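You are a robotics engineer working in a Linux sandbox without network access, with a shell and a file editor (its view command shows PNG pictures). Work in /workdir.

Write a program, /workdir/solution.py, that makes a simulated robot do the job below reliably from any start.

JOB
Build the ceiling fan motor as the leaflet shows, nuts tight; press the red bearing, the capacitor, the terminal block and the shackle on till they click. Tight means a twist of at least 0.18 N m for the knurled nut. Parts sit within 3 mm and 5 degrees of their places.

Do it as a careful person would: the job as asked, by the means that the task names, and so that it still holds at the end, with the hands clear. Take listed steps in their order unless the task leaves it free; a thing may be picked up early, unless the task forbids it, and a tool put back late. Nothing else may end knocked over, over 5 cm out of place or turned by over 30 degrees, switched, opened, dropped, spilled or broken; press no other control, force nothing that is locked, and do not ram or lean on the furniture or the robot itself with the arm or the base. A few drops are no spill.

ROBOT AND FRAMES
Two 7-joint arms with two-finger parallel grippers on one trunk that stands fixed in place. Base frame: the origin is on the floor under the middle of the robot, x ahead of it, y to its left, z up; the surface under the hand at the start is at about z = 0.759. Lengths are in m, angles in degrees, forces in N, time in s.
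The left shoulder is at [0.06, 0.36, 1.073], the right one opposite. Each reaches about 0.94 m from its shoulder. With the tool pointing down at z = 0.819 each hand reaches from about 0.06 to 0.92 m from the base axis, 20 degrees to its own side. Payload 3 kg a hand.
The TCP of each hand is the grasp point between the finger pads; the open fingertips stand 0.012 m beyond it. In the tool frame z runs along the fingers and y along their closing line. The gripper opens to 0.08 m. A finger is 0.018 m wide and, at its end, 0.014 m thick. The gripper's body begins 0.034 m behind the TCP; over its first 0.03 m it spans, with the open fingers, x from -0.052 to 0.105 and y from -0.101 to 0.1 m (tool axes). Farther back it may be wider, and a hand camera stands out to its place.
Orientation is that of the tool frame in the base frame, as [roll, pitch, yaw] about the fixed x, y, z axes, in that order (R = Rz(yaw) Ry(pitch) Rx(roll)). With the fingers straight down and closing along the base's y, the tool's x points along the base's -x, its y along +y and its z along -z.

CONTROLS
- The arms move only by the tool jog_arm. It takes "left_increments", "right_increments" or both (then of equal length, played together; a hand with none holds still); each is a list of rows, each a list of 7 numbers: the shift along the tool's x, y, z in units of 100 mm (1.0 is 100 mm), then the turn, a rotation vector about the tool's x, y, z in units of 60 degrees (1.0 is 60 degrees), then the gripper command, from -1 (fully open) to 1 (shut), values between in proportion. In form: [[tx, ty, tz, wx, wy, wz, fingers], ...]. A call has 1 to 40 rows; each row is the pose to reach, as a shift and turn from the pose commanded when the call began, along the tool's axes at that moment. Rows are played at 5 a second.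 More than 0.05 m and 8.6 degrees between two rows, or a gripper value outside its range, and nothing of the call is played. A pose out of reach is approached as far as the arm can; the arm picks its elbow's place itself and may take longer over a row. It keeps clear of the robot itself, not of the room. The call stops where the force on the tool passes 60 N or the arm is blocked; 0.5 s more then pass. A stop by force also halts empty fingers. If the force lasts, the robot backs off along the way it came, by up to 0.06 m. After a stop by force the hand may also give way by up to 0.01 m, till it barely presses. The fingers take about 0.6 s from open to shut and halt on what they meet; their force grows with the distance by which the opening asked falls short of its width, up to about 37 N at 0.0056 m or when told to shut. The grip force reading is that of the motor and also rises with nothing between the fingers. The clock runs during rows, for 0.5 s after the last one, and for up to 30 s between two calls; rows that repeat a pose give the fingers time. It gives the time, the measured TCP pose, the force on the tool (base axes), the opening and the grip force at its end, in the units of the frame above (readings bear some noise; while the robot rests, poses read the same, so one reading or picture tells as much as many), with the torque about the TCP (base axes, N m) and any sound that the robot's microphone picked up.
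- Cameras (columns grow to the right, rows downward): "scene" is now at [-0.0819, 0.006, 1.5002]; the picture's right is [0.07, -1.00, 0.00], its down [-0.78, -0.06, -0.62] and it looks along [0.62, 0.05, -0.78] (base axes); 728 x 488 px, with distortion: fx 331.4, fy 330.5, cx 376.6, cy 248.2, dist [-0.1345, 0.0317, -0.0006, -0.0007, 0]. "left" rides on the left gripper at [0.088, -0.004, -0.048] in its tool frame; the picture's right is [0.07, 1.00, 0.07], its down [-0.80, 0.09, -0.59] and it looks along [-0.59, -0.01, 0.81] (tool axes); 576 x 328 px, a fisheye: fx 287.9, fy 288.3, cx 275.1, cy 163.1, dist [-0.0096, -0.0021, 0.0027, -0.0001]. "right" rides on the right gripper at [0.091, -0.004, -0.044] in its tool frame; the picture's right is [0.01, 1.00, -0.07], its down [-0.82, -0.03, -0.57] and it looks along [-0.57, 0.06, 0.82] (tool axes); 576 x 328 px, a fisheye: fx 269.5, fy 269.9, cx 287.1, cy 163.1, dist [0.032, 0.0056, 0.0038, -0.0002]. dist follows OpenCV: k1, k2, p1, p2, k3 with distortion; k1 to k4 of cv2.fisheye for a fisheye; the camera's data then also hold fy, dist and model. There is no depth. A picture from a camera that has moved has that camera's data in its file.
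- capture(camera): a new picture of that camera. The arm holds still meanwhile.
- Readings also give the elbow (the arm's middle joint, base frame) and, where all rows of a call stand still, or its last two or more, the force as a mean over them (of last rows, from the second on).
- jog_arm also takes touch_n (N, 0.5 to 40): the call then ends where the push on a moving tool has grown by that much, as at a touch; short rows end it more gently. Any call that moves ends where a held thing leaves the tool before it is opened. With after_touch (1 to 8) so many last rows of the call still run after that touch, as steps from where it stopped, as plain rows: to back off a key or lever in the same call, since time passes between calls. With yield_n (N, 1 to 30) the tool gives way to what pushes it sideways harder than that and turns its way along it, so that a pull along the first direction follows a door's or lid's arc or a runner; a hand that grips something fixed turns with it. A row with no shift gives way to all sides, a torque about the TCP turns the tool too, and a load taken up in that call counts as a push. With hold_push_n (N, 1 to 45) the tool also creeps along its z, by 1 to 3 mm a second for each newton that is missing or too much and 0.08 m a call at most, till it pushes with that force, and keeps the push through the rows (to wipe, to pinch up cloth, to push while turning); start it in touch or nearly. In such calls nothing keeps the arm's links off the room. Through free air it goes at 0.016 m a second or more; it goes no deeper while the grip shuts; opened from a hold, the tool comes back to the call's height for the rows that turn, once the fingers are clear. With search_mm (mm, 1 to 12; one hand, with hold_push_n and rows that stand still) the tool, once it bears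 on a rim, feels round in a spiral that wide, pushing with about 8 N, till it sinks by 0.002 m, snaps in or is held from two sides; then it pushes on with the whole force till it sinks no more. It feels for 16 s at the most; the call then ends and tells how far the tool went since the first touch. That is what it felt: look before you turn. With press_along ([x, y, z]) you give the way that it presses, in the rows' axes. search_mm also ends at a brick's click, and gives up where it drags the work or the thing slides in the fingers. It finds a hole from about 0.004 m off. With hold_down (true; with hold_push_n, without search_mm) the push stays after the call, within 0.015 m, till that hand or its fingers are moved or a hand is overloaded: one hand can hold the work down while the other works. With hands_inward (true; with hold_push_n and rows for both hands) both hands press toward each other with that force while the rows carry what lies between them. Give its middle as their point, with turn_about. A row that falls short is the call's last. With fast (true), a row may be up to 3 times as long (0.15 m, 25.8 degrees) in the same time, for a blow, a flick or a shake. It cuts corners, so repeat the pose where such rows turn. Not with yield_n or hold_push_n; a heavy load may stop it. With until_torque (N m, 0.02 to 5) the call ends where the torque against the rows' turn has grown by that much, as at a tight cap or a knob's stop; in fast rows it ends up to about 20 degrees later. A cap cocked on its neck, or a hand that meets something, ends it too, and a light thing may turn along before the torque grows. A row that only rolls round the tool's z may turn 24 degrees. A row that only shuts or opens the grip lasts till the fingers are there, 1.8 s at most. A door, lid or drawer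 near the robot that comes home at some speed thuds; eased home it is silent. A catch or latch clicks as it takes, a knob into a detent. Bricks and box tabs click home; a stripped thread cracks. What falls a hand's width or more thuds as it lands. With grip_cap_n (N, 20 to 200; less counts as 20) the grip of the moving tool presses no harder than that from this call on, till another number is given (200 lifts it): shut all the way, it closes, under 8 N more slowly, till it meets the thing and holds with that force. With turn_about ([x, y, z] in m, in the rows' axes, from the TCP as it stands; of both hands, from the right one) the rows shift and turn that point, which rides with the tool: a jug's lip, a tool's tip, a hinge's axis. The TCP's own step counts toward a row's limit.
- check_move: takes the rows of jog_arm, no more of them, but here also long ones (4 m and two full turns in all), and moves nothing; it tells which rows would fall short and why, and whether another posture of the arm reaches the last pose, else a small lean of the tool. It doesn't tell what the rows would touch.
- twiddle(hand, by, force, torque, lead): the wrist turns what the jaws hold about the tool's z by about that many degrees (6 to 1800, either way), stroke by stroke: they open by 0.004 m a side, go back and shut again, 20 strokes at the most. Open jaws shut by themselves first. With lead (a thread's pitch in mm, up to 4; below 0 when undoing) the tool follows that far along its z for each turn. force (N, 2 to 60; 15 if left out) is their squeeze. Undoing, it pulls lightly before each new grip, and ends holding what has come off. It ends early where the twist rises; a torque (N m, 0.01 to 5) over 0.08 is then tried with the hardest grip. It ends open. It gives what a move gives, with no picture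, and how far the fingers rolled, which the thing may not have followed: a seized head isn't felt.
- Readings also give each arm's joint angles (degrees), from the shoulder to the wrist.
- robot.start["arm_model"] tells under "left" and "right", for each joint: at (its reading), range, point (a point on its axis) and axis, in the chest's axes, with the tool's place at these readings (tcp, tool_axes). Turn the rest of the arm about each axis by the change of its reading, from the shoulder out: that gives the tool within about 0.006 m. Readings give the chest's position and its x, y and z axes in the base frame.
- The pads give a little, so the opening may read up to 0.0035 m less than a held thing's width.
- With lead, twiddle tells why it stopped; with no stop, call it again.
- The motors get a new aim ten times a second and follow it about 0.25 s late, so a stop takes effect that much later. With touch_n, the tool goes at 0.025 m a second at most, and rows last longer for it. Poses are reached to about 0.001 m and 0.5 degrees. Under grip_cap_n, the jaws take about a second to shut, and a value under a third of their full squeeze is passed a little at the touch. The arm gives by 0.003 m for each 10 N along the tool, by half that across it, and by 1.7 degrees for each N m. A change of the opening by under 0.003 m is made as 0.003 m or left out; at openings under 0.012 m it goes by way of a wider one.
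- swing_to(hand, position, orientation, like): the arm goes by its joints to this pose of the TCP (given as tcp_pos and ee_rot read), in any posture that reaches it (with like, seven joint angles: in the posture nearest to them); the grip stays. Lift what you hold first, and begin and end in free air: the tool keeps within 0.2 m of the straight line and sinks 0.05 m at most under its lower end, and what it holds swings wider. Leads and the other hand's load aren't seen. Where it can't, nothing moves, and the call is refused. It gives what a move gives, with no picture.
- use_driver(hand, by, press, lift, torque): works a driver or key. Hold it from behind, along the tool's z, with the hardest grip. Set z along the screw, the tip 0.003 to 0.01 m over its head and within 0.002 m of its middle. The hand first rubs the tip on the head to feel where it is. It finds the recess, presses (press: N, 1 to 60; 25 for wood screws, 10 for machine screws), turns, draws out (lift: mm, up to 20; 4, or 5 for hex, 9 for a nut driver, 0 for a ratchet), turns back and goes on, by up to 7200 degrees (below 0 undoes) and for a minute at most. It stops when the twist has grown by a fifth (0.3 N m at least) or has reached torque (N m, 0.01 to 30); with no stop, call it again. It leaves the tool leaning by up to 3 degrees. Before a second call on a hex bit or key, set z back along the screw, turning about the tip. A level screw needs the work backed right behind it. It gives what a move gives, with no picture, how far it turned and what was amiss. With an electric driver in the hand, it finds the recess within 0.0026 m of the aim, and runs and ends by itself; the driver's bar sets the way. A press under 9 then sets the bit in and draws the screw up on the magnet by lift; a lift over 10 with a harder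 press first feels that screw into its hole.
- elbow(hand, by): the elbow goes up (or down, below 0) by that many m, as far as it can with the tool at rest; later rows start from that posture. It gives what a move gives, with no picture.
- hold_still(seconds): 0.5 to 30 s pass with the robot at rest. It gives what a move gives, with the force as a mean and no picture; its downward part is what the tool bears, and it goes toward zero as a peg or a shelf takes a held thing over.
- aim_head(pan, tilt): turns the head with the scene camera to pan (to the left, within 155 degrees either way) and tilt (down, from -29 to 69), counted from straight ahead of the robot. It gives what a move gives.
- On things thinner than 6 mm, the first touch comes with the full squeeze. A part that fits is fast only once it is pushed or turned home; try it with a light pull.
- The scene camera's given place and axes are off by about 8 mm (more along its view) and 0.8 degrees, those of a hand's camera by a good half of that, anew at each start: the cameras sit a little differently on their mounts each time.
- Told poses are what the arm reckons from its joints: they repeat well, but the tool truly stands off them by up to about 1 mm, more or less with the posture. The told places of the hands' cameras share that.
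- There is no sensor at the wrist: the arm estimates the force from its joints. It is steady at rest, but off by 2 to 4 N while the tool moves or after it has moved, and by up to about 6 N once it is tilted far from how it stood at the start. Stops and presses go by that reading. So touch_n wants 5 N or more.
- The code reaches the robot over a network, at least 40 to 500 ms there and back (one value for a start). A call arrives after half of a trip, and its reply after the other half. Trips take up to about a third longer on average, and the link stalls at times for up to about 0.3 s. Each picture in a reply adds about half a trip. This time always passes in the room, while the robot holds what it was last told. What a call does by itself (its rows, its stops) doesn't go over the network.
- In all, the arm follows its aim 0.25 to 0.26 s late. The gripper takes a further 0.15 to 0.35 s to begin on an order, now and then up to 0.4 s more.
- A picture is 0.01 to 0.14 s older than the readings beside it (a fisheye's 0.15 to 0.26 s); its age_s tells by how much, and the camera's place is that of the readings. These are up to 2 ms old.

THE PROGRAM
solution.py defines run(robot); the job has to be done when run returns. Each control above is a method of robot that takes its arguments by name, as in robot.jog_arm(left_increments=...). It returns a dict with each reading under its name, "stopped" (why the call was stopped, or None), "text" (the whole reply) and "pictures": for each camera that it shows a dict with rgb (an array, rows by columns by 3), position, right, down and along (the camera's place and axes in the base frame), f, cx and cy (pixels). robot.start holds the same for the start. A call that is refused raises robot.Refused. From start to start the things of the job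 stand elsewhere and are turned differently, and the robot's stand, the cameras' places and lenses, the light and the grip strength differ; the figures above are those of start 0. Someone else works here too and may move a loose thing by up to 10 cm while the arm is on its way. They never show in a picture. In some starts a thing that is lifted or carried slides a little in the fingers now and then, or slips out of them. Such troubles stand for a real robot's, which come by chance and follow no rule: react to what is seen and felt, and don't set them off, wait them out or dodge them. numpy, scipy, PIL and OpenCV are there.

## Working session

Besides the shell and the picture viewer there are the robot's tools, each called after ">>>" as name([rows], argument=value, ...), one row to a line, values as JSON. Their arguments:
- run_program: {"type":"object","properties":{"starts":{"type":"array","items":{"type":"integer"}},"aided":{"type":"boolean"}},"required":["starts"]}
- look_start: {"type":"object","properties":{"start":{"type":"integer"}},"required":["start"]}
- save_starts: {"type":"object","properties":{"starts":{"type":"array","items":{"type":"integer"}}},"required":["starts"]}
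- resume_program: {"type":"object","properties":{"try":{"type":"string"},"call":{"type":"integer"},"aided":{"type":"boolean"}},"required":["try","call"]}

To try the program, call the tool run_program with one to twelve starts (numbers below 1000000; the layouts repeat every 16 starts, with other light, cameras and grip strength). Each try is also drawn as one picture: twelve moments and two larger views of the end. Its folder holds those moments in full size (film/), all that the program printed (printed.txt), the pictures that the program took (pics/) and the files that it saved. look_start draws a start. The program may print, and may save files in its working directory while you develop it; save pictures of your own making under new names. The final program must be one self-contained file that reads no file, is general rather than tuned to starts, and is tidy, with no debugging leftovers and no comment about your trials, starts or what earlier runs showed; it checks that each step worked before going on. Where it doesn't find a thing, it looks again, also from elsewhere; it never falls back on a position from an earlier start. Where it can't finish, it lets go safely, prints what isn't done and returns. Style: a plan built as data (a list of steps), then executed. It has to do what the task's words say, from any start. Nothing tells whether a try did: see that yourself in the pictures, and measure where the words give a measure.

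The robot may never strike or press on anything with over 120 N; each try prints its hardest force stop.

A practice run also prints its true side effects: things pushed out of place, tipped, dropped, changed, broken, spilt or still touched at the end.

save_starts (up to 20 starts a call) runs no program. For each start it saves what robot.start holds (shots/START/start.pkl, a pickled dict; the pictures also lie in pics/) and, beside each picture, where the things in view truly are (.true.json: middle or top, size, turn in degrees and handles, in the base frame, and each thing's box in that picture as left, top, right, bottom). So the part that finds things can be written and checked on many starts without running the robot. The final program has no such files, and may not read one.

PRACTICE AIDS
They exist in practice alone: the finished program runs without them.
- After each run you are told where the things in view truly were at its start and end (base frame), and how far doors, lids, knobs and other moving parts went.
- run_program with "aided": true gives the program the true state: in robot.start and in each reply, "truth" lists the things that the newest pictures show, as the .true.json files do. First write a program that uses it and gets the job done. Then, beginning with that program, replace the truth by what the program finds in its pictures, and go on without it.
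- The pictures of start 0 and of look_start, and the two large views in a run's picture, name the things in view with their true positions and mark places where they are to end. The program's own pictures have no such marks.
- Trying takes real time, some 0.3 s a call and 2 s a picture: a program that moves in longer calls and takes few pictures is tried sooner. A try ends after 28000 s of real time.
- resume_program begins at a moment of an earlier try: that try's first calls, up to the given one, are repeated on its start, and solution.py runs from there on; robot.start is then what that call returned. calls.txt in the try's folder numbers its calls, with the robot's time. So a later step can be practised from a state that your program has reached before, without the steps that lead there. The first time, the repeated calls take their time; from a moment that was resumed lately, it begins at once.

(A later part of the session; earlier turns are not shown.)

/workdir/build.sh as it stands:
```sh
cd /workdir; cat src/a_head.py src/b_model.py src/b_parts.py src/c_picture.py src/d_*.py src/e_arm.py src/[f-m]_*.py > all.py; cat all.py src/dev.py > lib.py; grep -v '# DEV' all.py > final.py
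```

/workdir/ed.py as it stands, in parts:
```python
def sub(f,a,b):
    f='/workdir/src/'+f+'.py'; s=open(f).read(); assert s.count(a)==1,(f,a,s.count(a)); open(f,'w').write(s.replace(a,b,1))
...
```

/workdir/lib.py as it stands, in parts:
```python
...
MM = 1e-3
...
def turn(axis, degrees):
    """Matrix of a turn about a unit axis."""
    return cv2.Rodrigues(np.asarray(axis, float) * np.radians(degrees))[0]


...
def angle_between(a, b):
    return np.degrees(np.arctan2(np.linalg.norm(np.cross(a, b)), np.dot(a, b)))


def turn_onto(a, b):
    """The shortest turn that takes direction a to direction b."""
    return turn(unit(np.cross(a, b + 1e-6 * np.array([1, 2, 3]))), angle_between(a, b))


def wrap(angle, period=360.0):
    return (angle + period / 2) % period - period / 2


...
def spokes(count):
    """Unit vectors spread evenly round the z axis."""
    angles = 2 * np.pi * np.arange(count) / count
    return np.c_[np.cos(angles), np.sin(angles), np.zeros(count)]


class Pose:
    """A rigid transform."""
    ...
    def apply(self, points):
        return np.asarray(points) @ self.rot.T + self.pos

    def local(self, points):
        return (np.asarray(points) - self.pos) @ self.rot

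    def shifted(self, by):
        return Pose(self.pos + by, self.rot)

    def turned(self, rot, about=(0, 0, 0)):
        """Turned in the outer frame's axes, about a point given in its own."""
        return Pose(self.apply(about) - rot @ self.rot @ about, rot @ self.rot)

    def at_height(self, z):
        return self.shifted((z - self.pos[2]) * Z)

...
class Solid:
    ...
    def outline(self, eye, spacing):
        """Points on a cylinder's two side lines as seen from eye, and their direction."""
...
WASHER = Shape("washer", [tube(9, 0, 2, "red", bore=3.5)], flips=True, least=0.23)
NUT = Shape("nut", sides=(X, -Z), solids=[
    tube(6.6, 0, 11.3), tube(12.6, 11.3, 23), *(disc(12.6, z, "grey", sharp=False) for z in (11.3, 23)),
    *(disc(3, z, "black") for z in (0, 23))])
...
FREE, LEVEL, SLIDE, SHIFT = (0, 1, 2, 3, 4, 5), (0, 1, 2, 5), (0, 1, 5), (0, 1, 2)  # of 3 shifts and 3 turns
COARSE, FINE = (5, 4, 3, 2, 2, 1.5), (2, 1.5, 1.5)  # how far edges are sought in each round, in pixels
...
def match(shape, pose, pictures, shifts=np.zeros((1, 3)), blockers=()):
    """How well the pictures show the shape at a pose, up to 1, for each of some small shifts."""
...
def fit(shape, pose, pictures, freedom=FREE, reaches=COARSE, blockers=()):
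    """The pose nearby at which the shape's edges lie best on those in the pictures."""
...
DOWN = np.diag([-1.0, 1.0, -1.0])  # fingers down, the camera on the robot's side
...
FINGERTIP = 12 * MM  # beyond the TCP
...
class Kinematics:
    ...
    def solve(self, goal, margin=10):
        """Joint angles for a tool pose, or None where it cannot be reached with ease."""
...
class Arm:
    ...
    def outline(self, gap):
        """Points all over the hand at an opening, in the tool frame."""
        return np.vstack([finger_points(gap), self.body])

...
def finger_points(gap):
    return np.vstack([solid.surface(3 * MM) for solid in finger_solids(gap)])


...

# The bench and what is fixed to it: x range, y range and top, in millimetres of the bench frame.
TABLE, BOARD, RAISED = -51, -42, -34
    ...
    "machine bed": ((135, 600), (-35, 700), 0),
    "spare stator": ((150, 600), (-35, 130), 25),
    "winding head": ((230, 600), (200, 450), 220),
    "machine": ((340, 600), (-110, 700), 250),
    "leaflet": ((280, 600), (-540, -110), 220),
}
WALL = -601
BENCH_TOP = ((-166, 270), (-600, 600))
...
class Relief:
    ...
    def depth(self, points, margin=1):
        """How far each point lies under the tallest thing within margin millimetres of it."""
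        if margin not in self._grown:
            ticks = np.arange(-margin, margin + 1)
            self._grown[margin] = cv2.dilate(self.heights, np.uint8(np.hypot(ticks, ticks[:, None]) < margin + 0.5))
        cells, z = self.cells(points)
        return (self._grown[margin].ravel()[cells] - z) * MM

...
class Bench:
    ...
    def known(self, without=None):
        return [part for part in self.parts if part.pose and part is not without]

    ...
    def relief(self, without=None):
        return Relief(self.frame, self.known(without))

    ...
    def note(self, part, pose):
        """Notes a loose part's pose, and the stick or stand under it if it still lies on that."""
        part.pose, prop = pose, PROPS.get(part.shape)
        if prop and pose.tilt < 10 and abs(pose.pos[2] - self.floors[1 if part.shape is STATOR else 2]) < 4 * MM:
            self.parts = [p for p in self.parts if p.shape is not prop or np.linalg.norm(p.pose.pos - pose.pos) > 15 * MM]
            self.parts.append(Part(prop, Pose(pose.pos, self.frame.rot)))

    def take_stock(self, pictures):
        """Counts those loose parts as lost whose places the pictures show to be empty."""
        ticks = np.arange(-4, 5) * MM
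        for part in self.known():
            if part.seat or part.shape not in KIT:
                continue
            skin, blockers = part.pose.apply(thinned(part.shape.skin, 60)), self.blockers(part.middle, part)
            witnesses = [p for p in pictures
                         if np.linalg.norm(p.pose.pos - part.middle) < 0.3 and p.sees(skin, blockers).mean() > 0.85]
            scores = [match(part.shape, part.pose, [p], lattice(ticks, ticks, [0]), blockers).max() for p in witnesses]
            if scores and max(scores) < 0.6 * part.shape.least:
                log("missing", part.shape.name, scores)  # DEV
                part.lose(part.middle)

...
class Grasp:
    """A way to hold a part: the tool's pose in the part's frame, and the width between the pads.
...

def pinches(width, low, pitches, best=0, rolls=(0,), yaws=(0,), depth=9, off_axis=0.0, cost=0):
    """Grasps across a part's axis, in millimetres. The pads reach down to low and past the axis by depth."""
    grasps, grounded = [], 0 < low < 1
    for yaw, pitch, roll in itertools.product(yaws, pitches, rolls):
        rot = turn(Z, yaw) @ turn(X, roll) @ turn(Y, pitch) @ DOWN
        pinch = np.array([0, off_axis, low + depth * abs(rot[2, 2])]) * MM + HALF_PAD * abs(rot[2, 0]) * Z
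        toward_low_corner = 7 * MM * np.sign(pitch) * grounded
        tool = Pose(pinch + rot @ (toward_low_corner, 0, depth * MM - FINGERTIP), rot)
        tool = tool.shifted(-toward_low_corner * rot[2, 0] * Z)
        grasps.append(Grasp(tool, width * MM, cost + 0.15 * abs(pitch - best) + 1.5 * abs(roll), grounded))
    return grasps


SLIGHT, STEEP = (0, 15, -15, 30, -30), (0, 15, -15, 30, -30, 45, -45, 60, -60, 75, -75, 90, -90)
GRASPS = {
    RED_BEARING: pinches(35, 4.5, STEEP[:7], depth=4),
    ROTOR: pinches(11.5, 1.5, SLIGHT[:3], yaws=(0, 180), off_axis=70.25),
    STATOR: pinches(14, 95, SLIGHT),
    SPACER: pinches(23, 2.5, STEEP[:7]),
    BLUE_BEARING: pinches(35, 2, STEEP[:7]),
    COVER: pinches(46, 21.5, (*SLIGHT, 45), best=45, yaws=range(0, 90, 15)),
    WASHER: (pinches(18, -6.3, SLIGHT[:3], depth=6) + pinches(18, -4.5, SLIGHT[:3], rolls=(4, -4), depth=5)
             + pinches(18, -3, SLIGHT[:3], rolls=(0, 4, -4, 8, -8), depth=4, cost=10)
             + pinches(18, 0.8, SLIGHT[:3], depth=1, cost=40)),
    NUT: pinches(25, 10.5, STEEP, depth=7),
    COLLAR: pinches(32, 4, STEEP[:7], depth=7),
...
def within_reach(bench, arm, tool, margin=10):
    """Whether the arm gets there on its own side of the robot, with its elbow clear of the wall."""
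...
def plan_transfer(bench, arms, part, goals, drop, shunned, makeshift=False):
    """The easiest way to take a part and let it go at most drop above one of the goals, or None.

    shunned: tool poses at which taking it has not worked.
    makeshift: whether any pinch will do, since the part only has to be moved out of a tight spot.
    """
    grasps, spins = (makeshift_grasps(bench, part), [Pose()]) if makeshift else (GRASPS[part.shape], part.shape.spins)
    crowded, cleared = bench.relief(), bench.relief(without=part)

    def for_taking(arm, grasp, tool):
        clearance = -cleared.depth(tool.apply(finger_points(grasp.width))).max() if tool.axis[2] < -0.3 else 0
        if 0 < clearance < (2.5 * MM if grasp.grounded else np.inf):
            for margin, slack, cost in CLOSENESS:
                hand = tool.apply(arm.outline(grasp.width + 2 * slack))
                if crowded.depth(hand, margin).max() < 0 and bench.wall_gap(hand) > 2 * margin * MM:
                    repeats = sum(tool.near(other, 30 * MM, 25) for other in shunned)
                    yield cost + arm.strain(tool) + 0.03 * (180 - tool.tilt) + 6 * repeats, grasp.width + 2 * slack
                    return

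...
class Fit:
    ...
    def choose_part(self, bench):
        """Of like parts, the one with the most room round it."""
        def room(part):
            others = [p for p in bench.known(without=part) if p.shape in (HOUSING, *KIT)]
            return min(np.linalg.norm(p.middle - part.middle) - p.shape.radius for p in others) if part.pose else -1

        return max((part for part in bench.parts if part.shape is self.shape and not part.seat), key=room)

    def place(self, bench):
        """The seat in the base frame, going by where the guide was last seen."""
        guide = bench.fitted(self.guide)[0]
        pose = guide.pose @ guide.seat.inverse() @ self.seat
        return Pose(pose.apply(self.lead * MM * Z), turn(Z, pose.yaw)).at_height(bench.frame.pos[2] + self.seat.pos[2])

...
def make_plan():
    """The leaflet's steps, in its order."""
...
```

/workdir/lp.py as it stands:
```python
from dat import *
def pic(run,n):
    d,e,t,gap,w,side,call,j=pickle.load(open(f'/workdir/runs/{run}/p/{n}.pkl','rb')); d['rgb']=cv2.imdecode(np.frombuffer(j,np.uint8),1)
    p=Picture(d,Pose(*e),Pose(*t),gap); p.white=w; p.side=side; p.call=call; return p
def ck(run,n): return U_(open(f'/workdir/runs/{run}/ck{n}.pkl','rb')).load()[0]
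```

View /workdir/v/a.png

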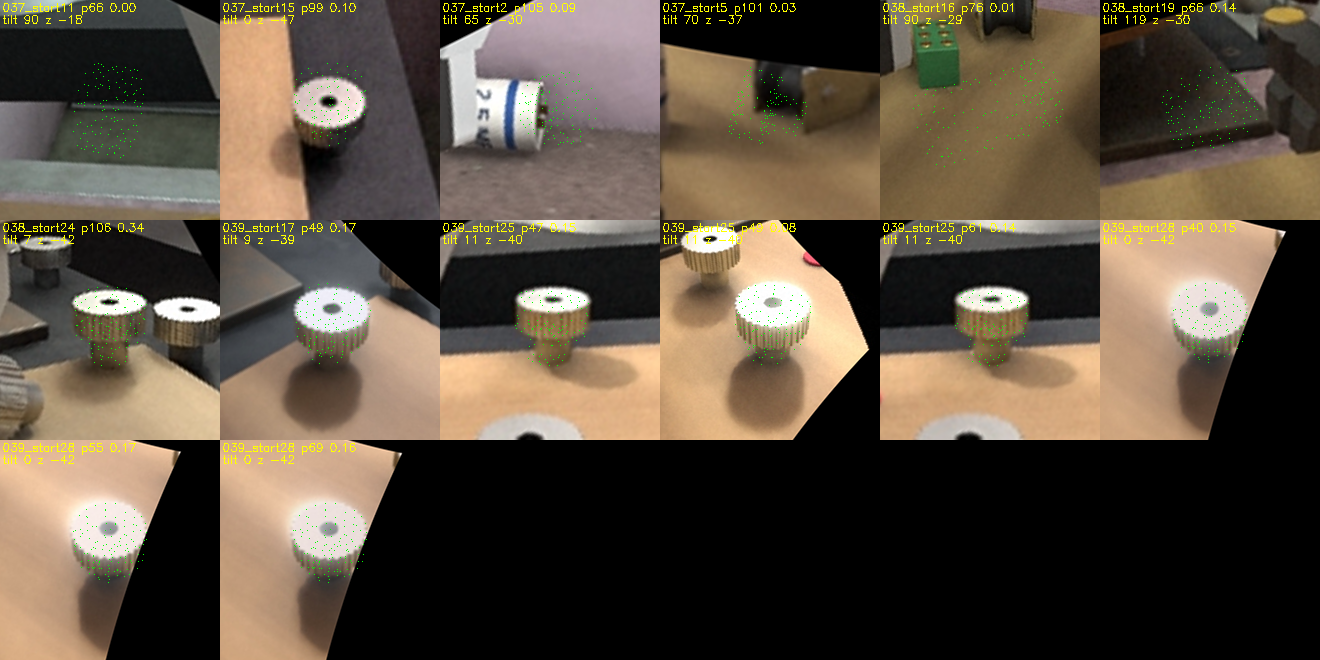

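```bash
cd /workdir; cat src/d_wide.py; grep -n "spins" src/b_model.py
```

```text
def plan_view(pictures, colour, points):
    """The likeness to a colour and the amount of corners at some points, as means over the pictures that show them."""
    sums = np.zeros((3, *points.shape[:-1]))
    for picture in pictures:
        near = picture.overlooks(points)
        pixels = picture.project(points[near])
        values = [picture.likeness(colour, pixels), sample(picture.corners, pixels), np.ones(len(pixels))]
        sums[:, near] += picture.shows(pixels) * values
    return sums[:2] / np.maximum(sums[2], 1.5)


def likely_spots(shape, pictures, layers, count, allowed=True):
    """The points where colours and corners most suggest the shape, lying on one of some grids above each other."""
    pitch = np.linalg.norm((layers[0][0, 1] - layers[0][0, 0])[:2])
    best, spots = np.zeros(layers[0].shape[:2]), layers[0]
    for cells, up in itertools.product(layers, (Z, *shape.sides)):
        pose = shape.lying(turn_onto(up, Z), np.zeros(3))
        scores, corners, levels = [], [], []
        for colour, points in shape.seen_from(pose.local(Z))[1].items():
            points = pose.apply(points)
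            levels.append(cells + points[:, 2].mean() * Z)
            likeness, angular = plan_view(pictures, colour, levels[-1])
            corners.append(angular)
            radii = np.linalg.norm(points[:, :2], axis=1) / pitch
            inside, around = (cv2.filter2D(likeness, -1, rings(r)) for r in (radii, radii.max() + np.arange(3, 7)))
            scores.append(np.maximum(inside - 0.95 * around, 0) + 0.002)
        if scores:
            compact = np.interp(corners[0], (0.12, 0.3), (0, 1)) if shape.radius < 30 * MM else 1
            score = np.exp(np.log(scores).mean(0)) * compact
            best, spots = np.maximum(best, score), np.where((score > best)[..., None], levels[0], spots)
    best *= allowed
    peaks = (best == maximum_filter(best, int(1.5 * shape.radius / pitch))) & (best > 0.015)
    return spots[peaks][np.argsort(-best[peaks])[:count]]


def rings(radii):
    """A filter kernel that averages over circles of those radii."""
    size = int(radii.max()) + 1
    points = np.multiply.outer(radii, spokes(8 * size)).reshape(-1, 3)
    kernel = np.histogram2d(points[:, 0], points[:, 1], np.arange(-size - 0.5, size + 1))[0]
    return kernel / kernel.sum()


def closest_views(pictures, point, count=3):
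    showing = [picture for picture in pictures if picture.overlooks(point) and picture.sees(point[None])[0]]
    return sorted(showing, key=lambda picture: np.linalg.norm(picture.pose.pos - point))[:count]


def steady(shape, pose, pictures, floors=(), blockers=()):
    """Fits a pose, keeping it level, and on one of the floors, where it nearly is so."""
    pose = fit(shape, pose, pictures, blockers=blockers)
    ups = [Z, -Z, *((X, -X, Y, -Y) if shape.period else [unit(pose.rot[2] * (1, 1, 0))])]
    up = max((pose.rot @ up for up in ups), key=lambda v: v[2])
    if angle_between(up, Z) > np.degrees(1.5 * MM / shape.radius):
        return pose
    pose = pose.turned(turn_onto(up, Z), about=shape.middle)
    pose = fit(shape, pose, pictures, LEVEL, FINE, blockers)
    for floor in floors:
        drop = pose.apply(shape.skin)[:, 2].min() - floor
        if abs(drop) < 1.2 * MM:
            return fit(shape, pose.shifted(-drop * Z), pictures, SLIDE, FINE, blockers)
    return pose


def recognise(shape, spot, pictures, floors, blockers=()):
    """The score and pose of the likeliest way that the shape lies on a floor, about in line with a spot."""
    pictures = closest_views(pictures, spot)
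    sight = sum((unit(picture.pose.pos - spot) for picture in pictures), 1e-6 * Z)
    slant, level = np.array([X, Y, sight / sight[2]]), np.mean(floors)

    def best(poses, shifts, count):
        return [pose for _, pose in ranked_matches(shape, poses, pictures, shifts)[:count]]

    poses = [shape.lying(rot, np.array([*spot[:2], level])) for rot in shape.rests(min(15, np.degrees(5 * MM / shape.radius)))]
    poses = [pose.shifted((pose.apply(shape.landmark) - spot) @ slant * (1, 1, 0)) for pose in poses]
    reach = 16 if shape.height > 40 * MM else 10
    wide, near = np.arange(-reach, reach + 1, 2) * MM, np.arange(-4.5, 5, 1.5) * MM
    poses = best(poses, lattice(wide, wide, np.array(floors) - level) @ slant, 3)
    leaning = [pose.turned(turn(axis, min(22, np.degrees(8 * MM / shape.radius))), about=shape.middle)
               for pose in poses[:2] for axis in spokes(8)]
    poses += best(leaning, lattice(near, near, 2 * near[2:5]), 2)
    score, pose = best_match(shape, [steady(shape, pose, pictures, floors) for pose in poses], pictures, blockers=blockers)
    if shape in (HOUSING, COVER) and score > shape.least:  # only their studs and holes show how they are turned
        turned = best([pose @ Pose(rot=turn(Z, yaw)) for yaw in range(-45, 45)], np.zeros((1, 3)), 1)[0]
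        return best_match(shape, [steady(shape, turned, pictures, floors)], pictures, blockers=blockers)
    return score, pose


def reconsider(shape, pose, pictures, floors, blockers=()):
    """The score and pose of a part that is known roughly, with all other ways it could lie there tried again."""
    spot, pose = pose.apply(shape.landmark), steady(shape, pose, pictures, floors, blockers)
    return max((match(shape, pose, pictures, blockers=blockers)[0], pose),
               recognise(shape, spot, pictures, floors, blockers), key=lambda f: f[0])


def find_slip(shape, pose, before, after):
    """How a held part has slid down or swung between two pictures, all in the tool frame; None if it has moved more."""
    edges, blur = shape.seen_from(pose.local(before.pose.pos))[0], np.arange(-1, 1.1, 0.5) * MM
    points = thinned((pose.apply(edges[:, None, :3]) + lattice(blur, blur, blur)).reshape(-1, 3), 6000)
    points = thinned(points[before.sees(points)], 600)
    if len(points) < 50:
        return Pose()
    was, ticks, finds = sample(before.grain, before.project(points)), np.arange(0, 9, 0.5) * MM, []
    shifts = np.unique((lattice(ticks, ticks) @ [-before.tool.rot[2], -after.tool.rot[2]]).round(4), axis=0)
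    for steps in (0, 1, -1, 2, -2, 3, -3, 5, -5):
        swung = Pose().turned(turn(Y, np.degrees(steps * 0.7 * MM / max(shape.radius, shape.height))), about=5 * MM * Z)
        now = sample(after.grain, after.project(swung.apply(points) + shifts[:, None]))
        scores = unit(now.reshape(len(shifts), -1)) @ unit(was.ravel()) - 0.07 * bool(steps) - 0.03 * shifts.any(1)
        finds.append((scores.max(), swung.shifted(shifts[scores.argmax()])))
        if not steps: still = scores[~shifts.any(1)][0]  # DEV
    score, slip = max(finds, key=lambda find: find[0])
    log("SLID" if not slip.near(Pose(), 1e-4, 0.1) else "in hand", score, slip.pos, turn_vector(slip.rot)[1], still)  # DEV
    if score > 0.5:
        return slip
    first, last = (match(shape, pose, [picture], lattice(blur, blur, blur)).max() for picture in (before, after))
    return Pose() if last > 0.4 * first else None


165:    def spins(self):
```

```bash
cd /workdir; cat ed.py; sed -n 160,172p src/b_model.py; cat > e4.py <<'E'
from ed import *
sub('src/f_bench.py','''    "spare stator": ((150, 600), (-35, 130), 25),
''','''    "spare stator": ((150, 600), (-35, 130), 25),
    "its shaft": ((200, 600), (50, 86), 88),
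    "wedge pusher": ((149, 171), (148, 171), 92),
    "winding bowl": ((136, 600), (258, 442), 58),
    "stator in the bowl": ((160, 600), (315, 455), 175),
''')
sub('src/f_bench.py','# The bench and what is fixed to it:','# The bench and what belongs on it:')
sub('src/f_bench.py','if scores and max(scores) < 0.6','if len(scores) > 1 and max(scores) < 0.5')
sub('src/d_wide.py','''    if angle_between(up, Z) > np.degrees(1.5 * MM / shape.radius):
        return pose
    pose = pose.turned(turn_onto(up, Z), about=shape.middle)
    pose = fit(shape, pose, pictures, LEVEL, FINE, blockers)
    for floor in floors:
        drop = pose.apply(shape.skin)[:, 2].min() - floor
        if abs(drop) < 1.2 * MM:
            return fit(shape, pose.shifted(-drop * Z), pictures, SLIDE, FINE, blockers)
    return pose
''','''    lean = np.radians(angle_between(up, Z)) * shape.radius
    if lean > 3.5 * MM:
        return pose
    level = fit(shape, pose.turned(turn_onto(up, Z), about=shape.middle), pictures, LEVEL, FINE, blockers)
    for floor in floors:
        drop = level.apply(shape.skin)[:, 2].min() - floor
        if abs(drop) < 1.2 * MM:
            level = fit(shape, level.shifted(-drop * Z), pictures, SLIDE, FINE, blockers)
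    if lean < 1.5 * MM:
        return level
    leaning, upright = (match(shape, way, pictures, blockers=blockers)[0] for way in (pose, level))
    return pose if leaning > 1.12 * upright else level
''')
sub('src/g_grasp.py','''    grasps, grounded = [], 0 < low < 1
''','''    grasps = []
''')
sub('src/g_grasp.py','''        toward_low_corner = 7 * MM * np.sign(pitch) * grounded
        tool = Pose(pinch + rot @ (toward_low_corner, 0, depth * MM - FINGERTIP), rot)
        tool = tool.shifted(-toward_low_corner * rot[2, 0] * Z)
        grasps.append(Grasp(tool, width * MM, cost + 0.15 * abs(pitch - best) + 1.5 * abs(roll), grounded))
    return grasps
''','''        tool = Pose(pinch + rot @ (0, 0, depth * MM - FINGERTIP), rot)
        grasps.append(Grasp(tool, width * MM, cost + 0.15 * abs(pitch - best)))
    return grasps


def washer_pinches(below, pitches, rolls, cost):
    """Grasps of a washer near the pads' low corners, with both tips at least that many millimetres below it."""
    grasps = []
    for pitch, roll in itertools.product(pitches, rolls):
        rot = turn(X, roll) @ turn(Y, pitch) @ DOWN
        tips = -(below * MM + WASHER.radius * abs(rot[2, 1])) * Z
        tool = Pose(tips + rot @ ((4.5 if below > 0 else 6.5) * MM * np.sign(pitch), 0, -FINGERTIP), rot)
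        grasps.append(Grasp(tool, 2 * WASHER.radius, cost + 0.1 * abs(pitch) + abs(roll), grounded=below < 0))
    return grasps
''')
sub('src/g_grasp.py','best=0, rolls=(0,), yaws','best=0, yaws')
sub('src/g_grasp.py','''    for yaw, pitch, roll in itertools.product(yaws, pitches, rolls):
        rot = turn(Z, yaw) @ turn(X, roll) @ turn(Y, pitch) @ DOWN
        pinch''','''    for yaw, pitch in itertools.product(yaws, pitches):
        rot = turn(Z, yaw) @ turn(Y, pitch) @ DOWN
        pinch''')
s=open('src/g_grasp.py').read()
a=s.index('    WASHER: (pinches'); b=s.index('    NUT: pinches')
s=s[:a]+'''    WASHER: (washer_pinches(4.5, SLIGHT[:3], [0], 0) + washer_pinches(2.2, (*SLIGHT, 8, -8), (0, 4, -4), 4)
             + washer_pinches(0.8, (*SLIGHT, 8, -8), (0, 4, -4, 7, -7, 9.5, -9.5), 12)
             + washer_pinches(-0.9, SLIGHT[:3], [0], 40)),
'''+s[b:]
open('src/g_grasp.py','w').write(s)
sub('src/g_grasp.py','''        if 0 < clearance < (2.5 * MM if grasp.grounded else np.inf):
''','''        if clearance > 0 and not (grasp.grounded and cleared.depth(tool.apply(finger_points(2 * grasp.width))).max() < -2 * MM):
''')
E
PYTHONPATH=. python e4.py; ./build.sh; cat > t46.py <<'E'
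from lp import *
import lib,glob,os
RUNS={0:('038_start16',1),1:('039_start17',22),2:('039_start18',22),3:('037_start3',1),4:('037_start4',1),5:('039_start21',22),6:('039_start22',22),7:('037_start7',1),8:('039_start24',22),9:('039_start25',22),10:('037_start10',1),11:('037_start11',1),12:('039_start28',22),14:('038_start30',1),15:('037_start15',1)}
def state(L,upto):
    shop=ck(*RUNS[L]); b=shop.bench; b.mirages=[]
    for f in make_plan()[1:upto]:
        if isinstance(f,Fit): p=f.choose_part(b); p.seat=f.seat; p.pose=b.housing.pose@f.seat
    return shop
if __name__=='__main__':
  for L in map(int,sys.argv[1:]):
    shop=state(L,7); b=shop.bench; out=[]
    for p in b.known():
        if p.shape is WASHER: b.note(p,Pose(p.pose.pos,b.frame.rot).at_height(b.floors[2]))
    for k in range(4):
        f=make_plan()[7+k]; p=f.choose_part(b); t=plan_transfer(b,shop.arms,p,[f.place(b)],12*MM,[])
        xy=(b.frame.local(p.middle)*1000).round()[:2].astype(int).tolist()
        if t:
            g=t.grasp.tool; q=t.arm.kinematics.solve(p.pose@g,-10)
            out.append('%d,%d %s y%d p%d r%d c%.0f op%d rs%d q%d'%(*xy,t.arm.side[0],round(wrap(g.yaw-180)),round(np.degrees(np.arcsin(g.rot[2,0]))),round(np.degrees(np.arcsin(g.rot[2,1]))),t.grasp.cost,t.opening*1000+.1,t.rise*1000,q[5]))
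        else: out.append('%s NONE'%xy)
        p.seat=f.seat; p.pose=f.place(b)
    print(L,' | '.join(out),flush=True)
E
export OMP_NUM_THREADS=1; time (python t46.py 0 1 2 3 4 5 6 7 > v/o0.txt 2>&1 & python t46.py 8 9 10 11 12 14 15 > v/o1.txt 2>&1; wait); cat v/o0.txt v/o1.txt
```

```text
def sub(f,a,b):
    f='/workdir/src/'+f+'.py'; s=open(f).read(); assert s.count(a)==1,(f,a,s.count(a)); open(f,'w').write(s.replace(a,b,1))
def cut(f,a,b,new):
    f='/workdir/src/'+f+'.py'; s=open(f).read(); assert s.count(a)==1,(f,a,s.count(a)); i=s.index(a); j=s.index(b,i+1) if b else len(s); open(f,'w').write(s[:i]+new+s[j:])
    def landmark(self):
        """The middle of its main colour."""
        return next(iter(self.patches.values()))[:, 2].mean() * Z

    @cached_property
    def spins(self):
        """Turns about z that leave it looking the same."""
        return [Pose(rot=turn(Z, yaw)) for yaw in np.arange(0, 360, self.period or 10)]

    def rests(self, step):
        """The orientations in which it may lie on a level face, turned in steps of so many degrees."""
        spans = {up: self.period if abs(up[2]) == 1 else 180 if self.flips else 360 for up in map(tuple, (Z, *self.sides))}
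        return [turn(Z, yaw) @ turn_onto(np.array(up), Z) for up, span in spans.items() for yaw in np.arange(0, span or 1, step)]
0 27,208 l y0 p15 r0 c2 op35 rs10 q41 | 20,159 l y-50 p0 r0 c40 op35 rs5 q20 | 68,162 l y-2 p15 r-8 c24 op29 rs9 q44 | 75,205 l y0 p15 r0 c2 op29 rs9 q46
1 83,221 l y0 p15 r0 c2 op29 rs10 q56 | 91,178 l y0 p15 r0 c2 op29 rs9 q58 | 39,217 l y0 p15 r0 c2 op29 rs10 q50 | 39,174 l y0 p0 r-4 c6 op29 rs11 q27
2 88,180 l y0 p15 r0 c2 op35 rs11 q46 | 36,181 l y0 p0 r-4 c6 op29 rs9 q17 | 79,228 l y0 p15 r0 c2 op35 rs11 q44 | 35,226 l y0 p15 r0 c2 op35 rs9 q40
3 39,210 l y0 p15 r0 c2 op35 rs7 q35 | 38,161 l y-60 p0 r0 c40 op35 rs5 q16 | 90,160 l y0 p15 r0 c2 op29 rs9 q41 | 90,205 l y0 p15 r0 c2 op35 rs9 q40
4 84,197 l y0 p15 r0 c2 op35 rs7 q43 | 36,200 l y0 p0 r-4 c6 op35 rs9 q15 | 84,149 l y-1 p15 r-4 c8 op25 rs11 q43 | 41,146 l y-100 p0 r0 c40 op35 rs11 q18
5 95,212 l y0 p0 r0 c0 op29 rs9 q32 | 42,208 l y0 p15 r0 c2 op29 rs9 q49 | 95,166 l y0 p15 r0 c2 op35 rs9 q57 | 53,164 r y40 p0 r0 c40 op35 rs5 q44
6 80,153 l y-1 p15 r-4 c8 op29 rs8 q35 | 39,150 l y-60 p0 r0 c40 op35 rs5 q13 | 78,200 l y0 p15 r0 c2 op35 rs10 q35 | 37,197 l y0 p0 r-4 c6 op35 rs11 q9
7 59,165 r y2 p-15 r-8 c24 op29 rs6 q34 | 19,170 l y-1 p15 r-4 c18 op29 rs5 q36 | 62,211 l y0 p15 r0 c2 op35 rs9 q40 | 22,217 l y0 p15 r0 c2 op35 rs9 q36
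8 83,197 l y0 p15 r0 c2 op29 rs7 q38 | 79,150 l y-1 p15 r-4 c18 op29 rs5 q38 | 37,159 l y-70 p0 r0 c40 op35 rs11 q13 | 41,199 l y0 p15 r0 c2 op29 rs9 q34
9 103,194 l y0 p15 r0 c2 op35 rs10 q52 | 51,194 l y0 p15 r0 c2 op29 rs9 q47 | 95,146 r y-180 p0 r4 c6 op29 rs9 q54 | 52,149 l y-80 p0 r0 c40 op35 rs11 q26
10 44,198 l y0 p15 r0 c2 op29 rs10 q32 | 92,202 l y0 p15 r0 c2 op29 rs9 q36 | 85,155 l y-1 p15 r-4 c8 op35 rs11 q35 | 41,149 l y-80 p0 r0 c40 op35 rs11 q12
11 78,160 l y-1 p15 r-4 c8 op25 rs11 q60 | 31,167 l y0 p0 r-8 c22 op29 rs9 q30 | 73,212 l y0 p15 r0 c2 op35 rs11 q58 | 29,211 l y0 p-15 r0 c2 op29 rs10 q7
12 94,173 l y0 p15 r0 c2 op35 rs10 q41 | 95,221 l y0 p15 r0 c2 op35 rs9 q40 | 43,219 l y0 p15 r0 c2 op35 rs10 q36 | 45,172 l y0 p0 r-4 c6 op29 rs11 q14
14 75,164 l y9 p15 r-4 c18 op29 rs8 q45 | 64,210 l y0 p15 r0 c2 op35 rs9 q45 | 23,152 l y-70 p0 r0 c40 op35 rs11 q21 | 21,206 l y0 p0 r-4 c6 op35 rs11 q18
15 73,219 l y0 p15 r0 c2 op29 rs10 q39 | 33,220 l y0 p15 r0 c2 op29 rs9 q35 | 33,175 l y-1 p15 r-4 c8 op29 rs11 q35 | 71,175 l y0 p0 r-4 c6 op29 rs11 q17Traceback (most recent call last):
  File "/workdir/e4.py", line 2, in <module>
    sub('src/f_bench.py','''    "spare stator": ((150, 600), (-35, 130), 25),
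    ~~~^^^^^^^^^^^^^^^^^^^^^^^^^^^^^^^^^^^^^^^^^^^^^^^^^^^^^^^^^^^^^^^^^^^^^^
    ''','''    "spare stator": ((150, 600), (-35, 130), 25),
    ^^^^^^^^^^^^^^^^^^^^^^^^^^^^^^^^^^^^^^^^^^^^^^^^^^^^^^^^
    ...<3 lines>...
        "stator in the bowl": ((160, 600), (315, 455), 175),
        ^^^^^^^^^^^^^^^^^^^^^^^^^^^^^^^^^^^^^^^^^^^^^^^^^^^^
    ''')
    ^^^^
  File "/workdir/ed.py", line 2, in sub
    f='/workdir/src/'+f+'.py'; s=open(f).read(); assert s.count(a)==1,(f,a,s.count(a)); open(f,'w').write(s.replace(a,b,1))
                                 ~~~~^^^
FileNotFoundError: [Errno 2] No such file or directory: '/workdir/src/src/f_bench.py.py'

real	0m34.317s
user	1m2.539s
sys	0m0.615s
```

```bash
cd /workdir; sed -i -E "s#sub\('src/([a-z_]+)\.py'#sub('\1'#" e4.py; echo "sub('b_parts','box((-17, 17), (-6.5, 6.5), (-8, -0.5))','box((-15, 15), (-6, 6), (-8, -0.5))')" >> e4.py; PYTHONPATH=. python e4.py; ./build.sh; cat > w.sh <<'E'
cd /workdir; ./build.sh; export OMP_NUM_THREADS=1; (python ${1:-t46.py} 0 1 2 3 4 5 6 7 > v/o0.txt 2>&1 & python ${1:-t46.py} 8 9 10 11 12 14 15 > v/o1.txt 2>&1; wait); cat v/o0.txt v/o1.txt
E
time sh w.sh
```

```text
0 27,208 l y0 p15 r0 c2 op35 rs10 q41 | 20,159 l y0 p0 r-10 c22 op35 rs7 q18 | 68,162 l y-1 p8 r-10 c22 op29 rs10 q33 | 75,205 l y0 p0 r0 c0 op29 rs10 q24
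1 83,221 l y0 p0 r0 c4 op29 rs11 q32 | 91,178 l y0 p0 r0 c0 op29 rs10 q34 | 39,217 l y0 p15 r0 c2 op29 rs8 q50 | 39,174 l y0 p0 r-4 c8 op29 rs9 q27
2 88,180 l y0 p0 r0 c4 op35 rs5 q24 | 36,181 l y0 p0 r0 c4 op29 rs8 q19 | 79,228 l y0 p15 r0 c2 op35 rs5 q44 | 35,226 l y0 p0 r0 c0 op35 rs10 q18
3 39,210 l y-10 p15 r0 c6 op35 rs11 q36 | 38,161 l y0 p0 r-10 c22 op35 rs7 q13 | 90,160 l y11 p-8 r-4 c17 op29 rs6 q7 | 90,205 l y0 p0 r0 c0 op35 rs10 q18
4 84,197 l y0 p-8 r0 c5 op35 rs8 q9 | 36,200 l y0 p0 r0 c4 op35 rs8 q16 | 84,149 l y11 p-8 r-4 c17 op25 rs6 q8 | 41,146 l y-11 p8 r-10 c22 op29 rs10 q30
5 95,212 r y0 p-15 r0 c2 op29 rs10 q37 | 42,208 l y0 p0 r0 c0 op29 rs10 q27 | 95,166 l y11 p-15 r-4 c10 op35 rs8 q13 | 53,164 r y-11 p8 r-7 c20 op29 rs5 q62
6 80,153 l y10 p8 r0 c13 op29 rs11 q26 | 39,150 l y0 p0 r-10 c22 op29 rs7 q10 | 78,200 l y0 p0 r0 c0 op35 rs10 q13 | 37,197 l y0 p0 r0 c4 op35 rs11 q10
7 59,165 l y0 p0 r-10 c22 op29 rs8 q17 | 19,170 l y9 p15 r-4 c10 op29 rs5 q33 | 62,211 l y0 p15 r0 c2 op35 rs5 q39 | 22,217 l y0 p0 r0 c0 op35 rs10 q14
8 83,197 l y0 p0 r-4 c8 op35 rs10 q15 | 79,150 l y-1 p8 r-10 c22 op29 rs7 q27 | 37,159 l y-70 p0 r0 c40 op35 rs11 q13 | 41,199 l y0 p15 r0 c2 op29 rs8 q33
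9 103,194 l y10 p-15 r0 c6 op35 rs9 q11 | 51,194 l y0 p15 r0 c2 op29 rs5 q46 | 95,146 l y11 p-15 r-4 c10 op29 rs8 q8 | 52,149 l y-11 p8 r-10 c22 op29 rs10 q38
10 44,198 l y0 p0 r0 c4 op35 rs11 q10 | 92,202 l y0 p0 r0 c0 op29 rs10 q14 | 85,155 r y11 p-8 r-4 c17 op29 rs4 q43 | 41,149 l y-11 p8 r-10 c22 op29 rs10 q23
11 78,160 l y-1 p8 r-10 c22 op29 rs10 q47 | 31,167 l y9 p15 r-4 c18 op29 rs4 q51 | 73,212 l y0 p15 r0 c2 op35 rs11 q58 | 29,211 l y0 p0 r0 c0 op29 rs10 q30
12 94,173 l y10 p-15 r0 c6 op29 rs9 q7 | 95,221 l y0 p0 r0 c0 op35 rs10 q18 | 43,219 l y0 p15 r0 c2 op35 rs5 q35 | 45,172 l y0 p0 r-4 c8 op29 rs9 q14
14 75,164 l y0 p0 r-10 c22 op29 rs8 q24 | 64,210 l y0 p0 r0 c0 op35 rs10 q23 | 23,152 l y0 p0 r-10 c22 op35 rs11 q19 | 21,206 l y0 p0 r0 c4 op35 rs11 q19
15 73,219 l y0 p0 r0 c0 op29 rs7 q17 | 33,220 l y0 p0 r0 c0 op29 rs10 q14 | 33,175 l y0 p0 r-4 c8 op35 rs10 q14 | 71,175 l y0 p0 r-4 c8 op29 rs9 q17
real	1m23.737s
user	2m34.545s
sys	0m0.667s
```

```bash
cd /workdir; cat > solution.py <<'E'
def run(robot):
    print(robot.start["text"][:1200])
E
```

```text
(no output)
```

>>> resume_program(try="039_start28", call=219, aided=true)

```text
start 28: the program ran to its end; ended at 353 s after 0 calls; force stops 0; side effects: pusher was pushed out of place; cf washer1 is still touched; stand is still touched; picture: runs/040_start28/film.png
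truly, at the start (base frame, m): rotor ring middle [0.54, -0.201, 0.784], turned -91.0 degrees; rewound stator middle [0.541, -0.372, 0.836], turned -91.0 degrees; brass spacer middle [0.419, -0.263, 0.782], turned -91.0 degrees; blue sealed bearing middle [0.42, -0.208, 0.781], turned -91.0 degrees; upper motor cover middle [0.406, 0.404, 0.795], turned -130.0 degrees; red fibre washer middle [0.526, 0.232, 0.785], turned 29.0 degrees; red fibre washer middle [0.526, 0.184, 0.785], turned 179.0 degrees; red fibre washer middle [0.475, 0.231, 0.785], turned 179.0 degrees; red fibre washer middle [0.476, 0.184, 0.785], turned -170.0 degrees; black nylon collar middle [0.371, -0.465, 0.779], turned -165.0 degrees; capacitor carrier middle [0.347, -0.202, 0.795], turned -91.0 degrees; red sealed bearing middle [0.421, -0.148, 0.781], turned -91.0 degrees; knurled nut middle [0.4, 0.25, 0.788], turned 72.0 degrees; knurled nut middle [0.418, 0.175, 0.788], turned 77.0 degrees; knurled nut middle [0.303, 0.172, 0.788], turned -74.0 degrees; knurled nut middle [0.342, 0.257, 0.788], turned 53.0 degrees
truly, at the end (base frame, m): rotor ring middle [0.54, -0.201, 0.784], turned -91.0 degrees; rewound stator middle [0.541, -0.372, 0.836], turned -91.0 degrees; brass spacer middle [0.419, -0.263, 0.782], turned -91.0 degrees; blue sealed bearing middle [0.42, -0.208, 0.781], turned -91.0 degrees; upper motor cover middle [0.406, 0.404, 0.795], turned -130.0 degrees; red fibre washer middle [0.526, 0.232, 0.785], turned 29.0 degrees; red fibre washer middle [0.495, 0.287, 0.799], turned 78.0 degrees; red fibre washer middle [0.466, 0.242, 0.781], turned -178.0 degrees; red fibre washer middle [0.477, 0.182, 0.785], turned 177.0 degrees; black nylon collar middle [0.371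, -0.465, 0.779], turned -165.0 degrees; capacitor carrier middle [0.347, -0.202, 0.795], turned -91.0 degrees; red sealed bearing middle [0.421, -0.148, 0.781], turned -91.0 degrees; knurled nut middle [0.4, 0.25, 0.788], turned 72.0 degrees; knurled nut middle [0.418, 0.175, 0.788], turned 77.0 degrees; knurled nut middle [0.303, 0.172, 0.788], turned -74.0 degrees; knurled nut middle [0.342, 0.257, 0.788], turned 53.0 degrees
t: 352.9
left_tcp_pos: [0.4948, 0.2836, 0.8117]
left_ee_rot: [174.7, 15.2, 99.2]
left_force: [-32.5, -0.2, 19.3]
left_wrist_torque: [0.58, -3.19, 1.15]
left_finger_gap: 0.0157
left_grip_force: 17.0
left_joint angles: [-50.6, 25.8, 46.8, 150.9, -35.3, 6.0, -52.8]
left_elbow: [0.2261, 0.467, 1.333]
right_tcp_pos: [0.5233, -0.3684, 1.0183]
right_ee_rot: [179.9, 0.0, 180.0]
right_force: [1.4, 2.2, -1.3]
right_wrist_torque: [-0.1, 0.23, -0.03]
right_finger_gap: 0.0801
right_grip_force: 0.1
right_joint angles: [-0.7, -10.3, -0.3, 138.7, 0.0, 51.6, -1.0]
right_elbow: [0.085, -0.3613, 1.3991]
left joints allow a turn about the tool's z of: [180.0, -230.0]
chest position: [-0.0013, 0.0, 1.073]
chest axes: [[1.0, 0.0, 0.0012], [0.0, 1.0, 0.0001], [-0.0012, -0.0001, 1.0]]
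head pan, tilt: [4.4, 53.6]
```

```bash
cd /workdir; cat > e4.py <<'E'
from ed import *
sub('g_grasp','''        if clearance > 0 and not (grasp.grounded and cleared.depth(tool.apply(finger_points(2 * grasp.width))).max() < -2 * MM):
''','''        if clearance > 0 and (makeshift or not (grasp.grounded and perched)):
''')
sub('g_grasp','''    crowded, cleared = bench.relief(), bench.relief(without=part)

''','''    crowded, cleared = bench.relief(), bench.relief(without=part)
    perched = np.median(cleared.depth(part.pose.pos + (part.shape.radius + 5 * MM) * spokes(24))) < -2 * MM

''')
E
PYTHONPATH=. python e4.py; ./build.sh; python - <<'E'
from t46 import *
shop=state(8,7); b=shop.bench
for p in b.known():
    if p.shape is WASHER: b.note(p,Pose(p.pose.pos,b.frame.rot).at_height(b.floors[2]))
print([(p.shape.name,(b.frame.local(p.middle)*1000).round().tolist()) for p in b.known() if p.shape.name in('nut','washer','stick')])
p=[p for p in b.known() if p.shape is WASHER and np.linalg.norm(b.frame.local(p.middle)[:2]-(.037,.159))<.005][0]
cr,cl=b.relief(),b.relief(without=p); a=shop.arms[1]
for g in GRASPS[WASHER]:
    roll=np.degrees(np.arcsin(g.tool.rot[2,1])); pit=np.degrees(np.arcsin(g.tool.rot[2,0]))
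    if roll<-6 and abs(pit)<16:
        for y in (-10,0,10):
            t=p.pose@Pose(rot=turn(Z,y))@g.tool; h=t.apply(a.outline(.025)); d=cr.depth(h,1)
            print(round(roll),round(pit),y,round(cl.depth(t.apply(finger_points(.018))).max()*1000,1),round(d.max()*1000,1),(b.frame.local(h[d.argmax()])*1000).round(),within_reach(b,a,t,2))
E
```

```text
[('nut', [-137.0, 34.0, -39.0]), ('nut', [-53.0, 162.0, -30.0]), ('nut', [-96.0, 146.0, -30.0]), ('nut', [-131.0, 152.0, -38.0]), ('washer', [79.0, 150.0, -33.0]), ('washer', [83.0, 197.0, -33.0]), ('washer', [37.0, 159.0, -33.0]), ('washer', [41.0, 199.0, -33.0]), ('stick', [79.0, 150.0, -34.0]), ('stick', [83.0, 197.0, -34.0]), ('stick', [37.0, 159.0, -34.0]), ('stick', [41.0, 199.0, -34.0])]
-7 0 -10 2.5 -0.5 [ 3. 70. 20.] True
-7 0 0 -3.3 -0.5 [19. 65. 20.] True
-7 0 10 2.5 4.0 [66. 69. 20.] True
-10 0 -10 3.3 -1.3 [ 51. 183. -41.] True
-10 0 0 -1.9 -1.3 [ 46. 185. -41.] True
-10 0 10 3.3 -1.3 [ 42. 186. -41.] True
-7 15 -10 -1.8 0.6 [30. 65. 19.] True
-7 15 0 -2.1 9.0 [62. 65. 15.] True
-7 15 10 -0.3 5.1 [63. 68. 19.] True
-10 15 -10 -0.8 -0.2 [ 46. 184. -42.] True
-10 15 0 -0.8 5.3 [62. 67. 19.] True
-10 15 10 0.5 -0.2 [ 37. 185. -42.] True
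-7 -15 -10 -0.3 4.5 [-3. 70. 15.] False
-7 -15 0 -2.1 5.2 [13. 70. 15.] False
-7 -15 10 -1.8 4.5 [29. 62. 15.] False
-10 -15 -10 0.5 -0.2 [ 37. 185. -42.] False
-10 -15 0 -0.8 0.8 [13. 67. 19.] False
-10 -15 10 -0.8 0.8 [29. 64. 19.] False
-7 8 -10 -0.9 0.4 [30. 65. 20.] True
-7 8 0 -2.7 -0.8 [62. 63. 25.] True
-7 8 10 1.0 4.9 [63. 68. 20.] True
-10 8 -10 -0.8 -0.7 [ 46. 184. -41.] True
-10 8 0 -1.3 -0.7 [ 42. 185. -41.] True
-10 8 10 1.8 -0.7 [ 37. 185. -41.] True
-7 -8 -10 1.0 1.8 [ 2. 70. 18.] False
-7 -8 0 -2.7 1.8 [18. 65. 18.] False
-7 -8 10 -0.9 2.1 [64. 69. 22.] False
-10 -8 -10 1.8 -0.7 [ 37. 185. -41.] True
-10 -8 0 -1.3 -0.7 [ 33. 185. -41.] False
-10 -8 10 -0.8 -0.7 [ 28. 184. -41.] False
```

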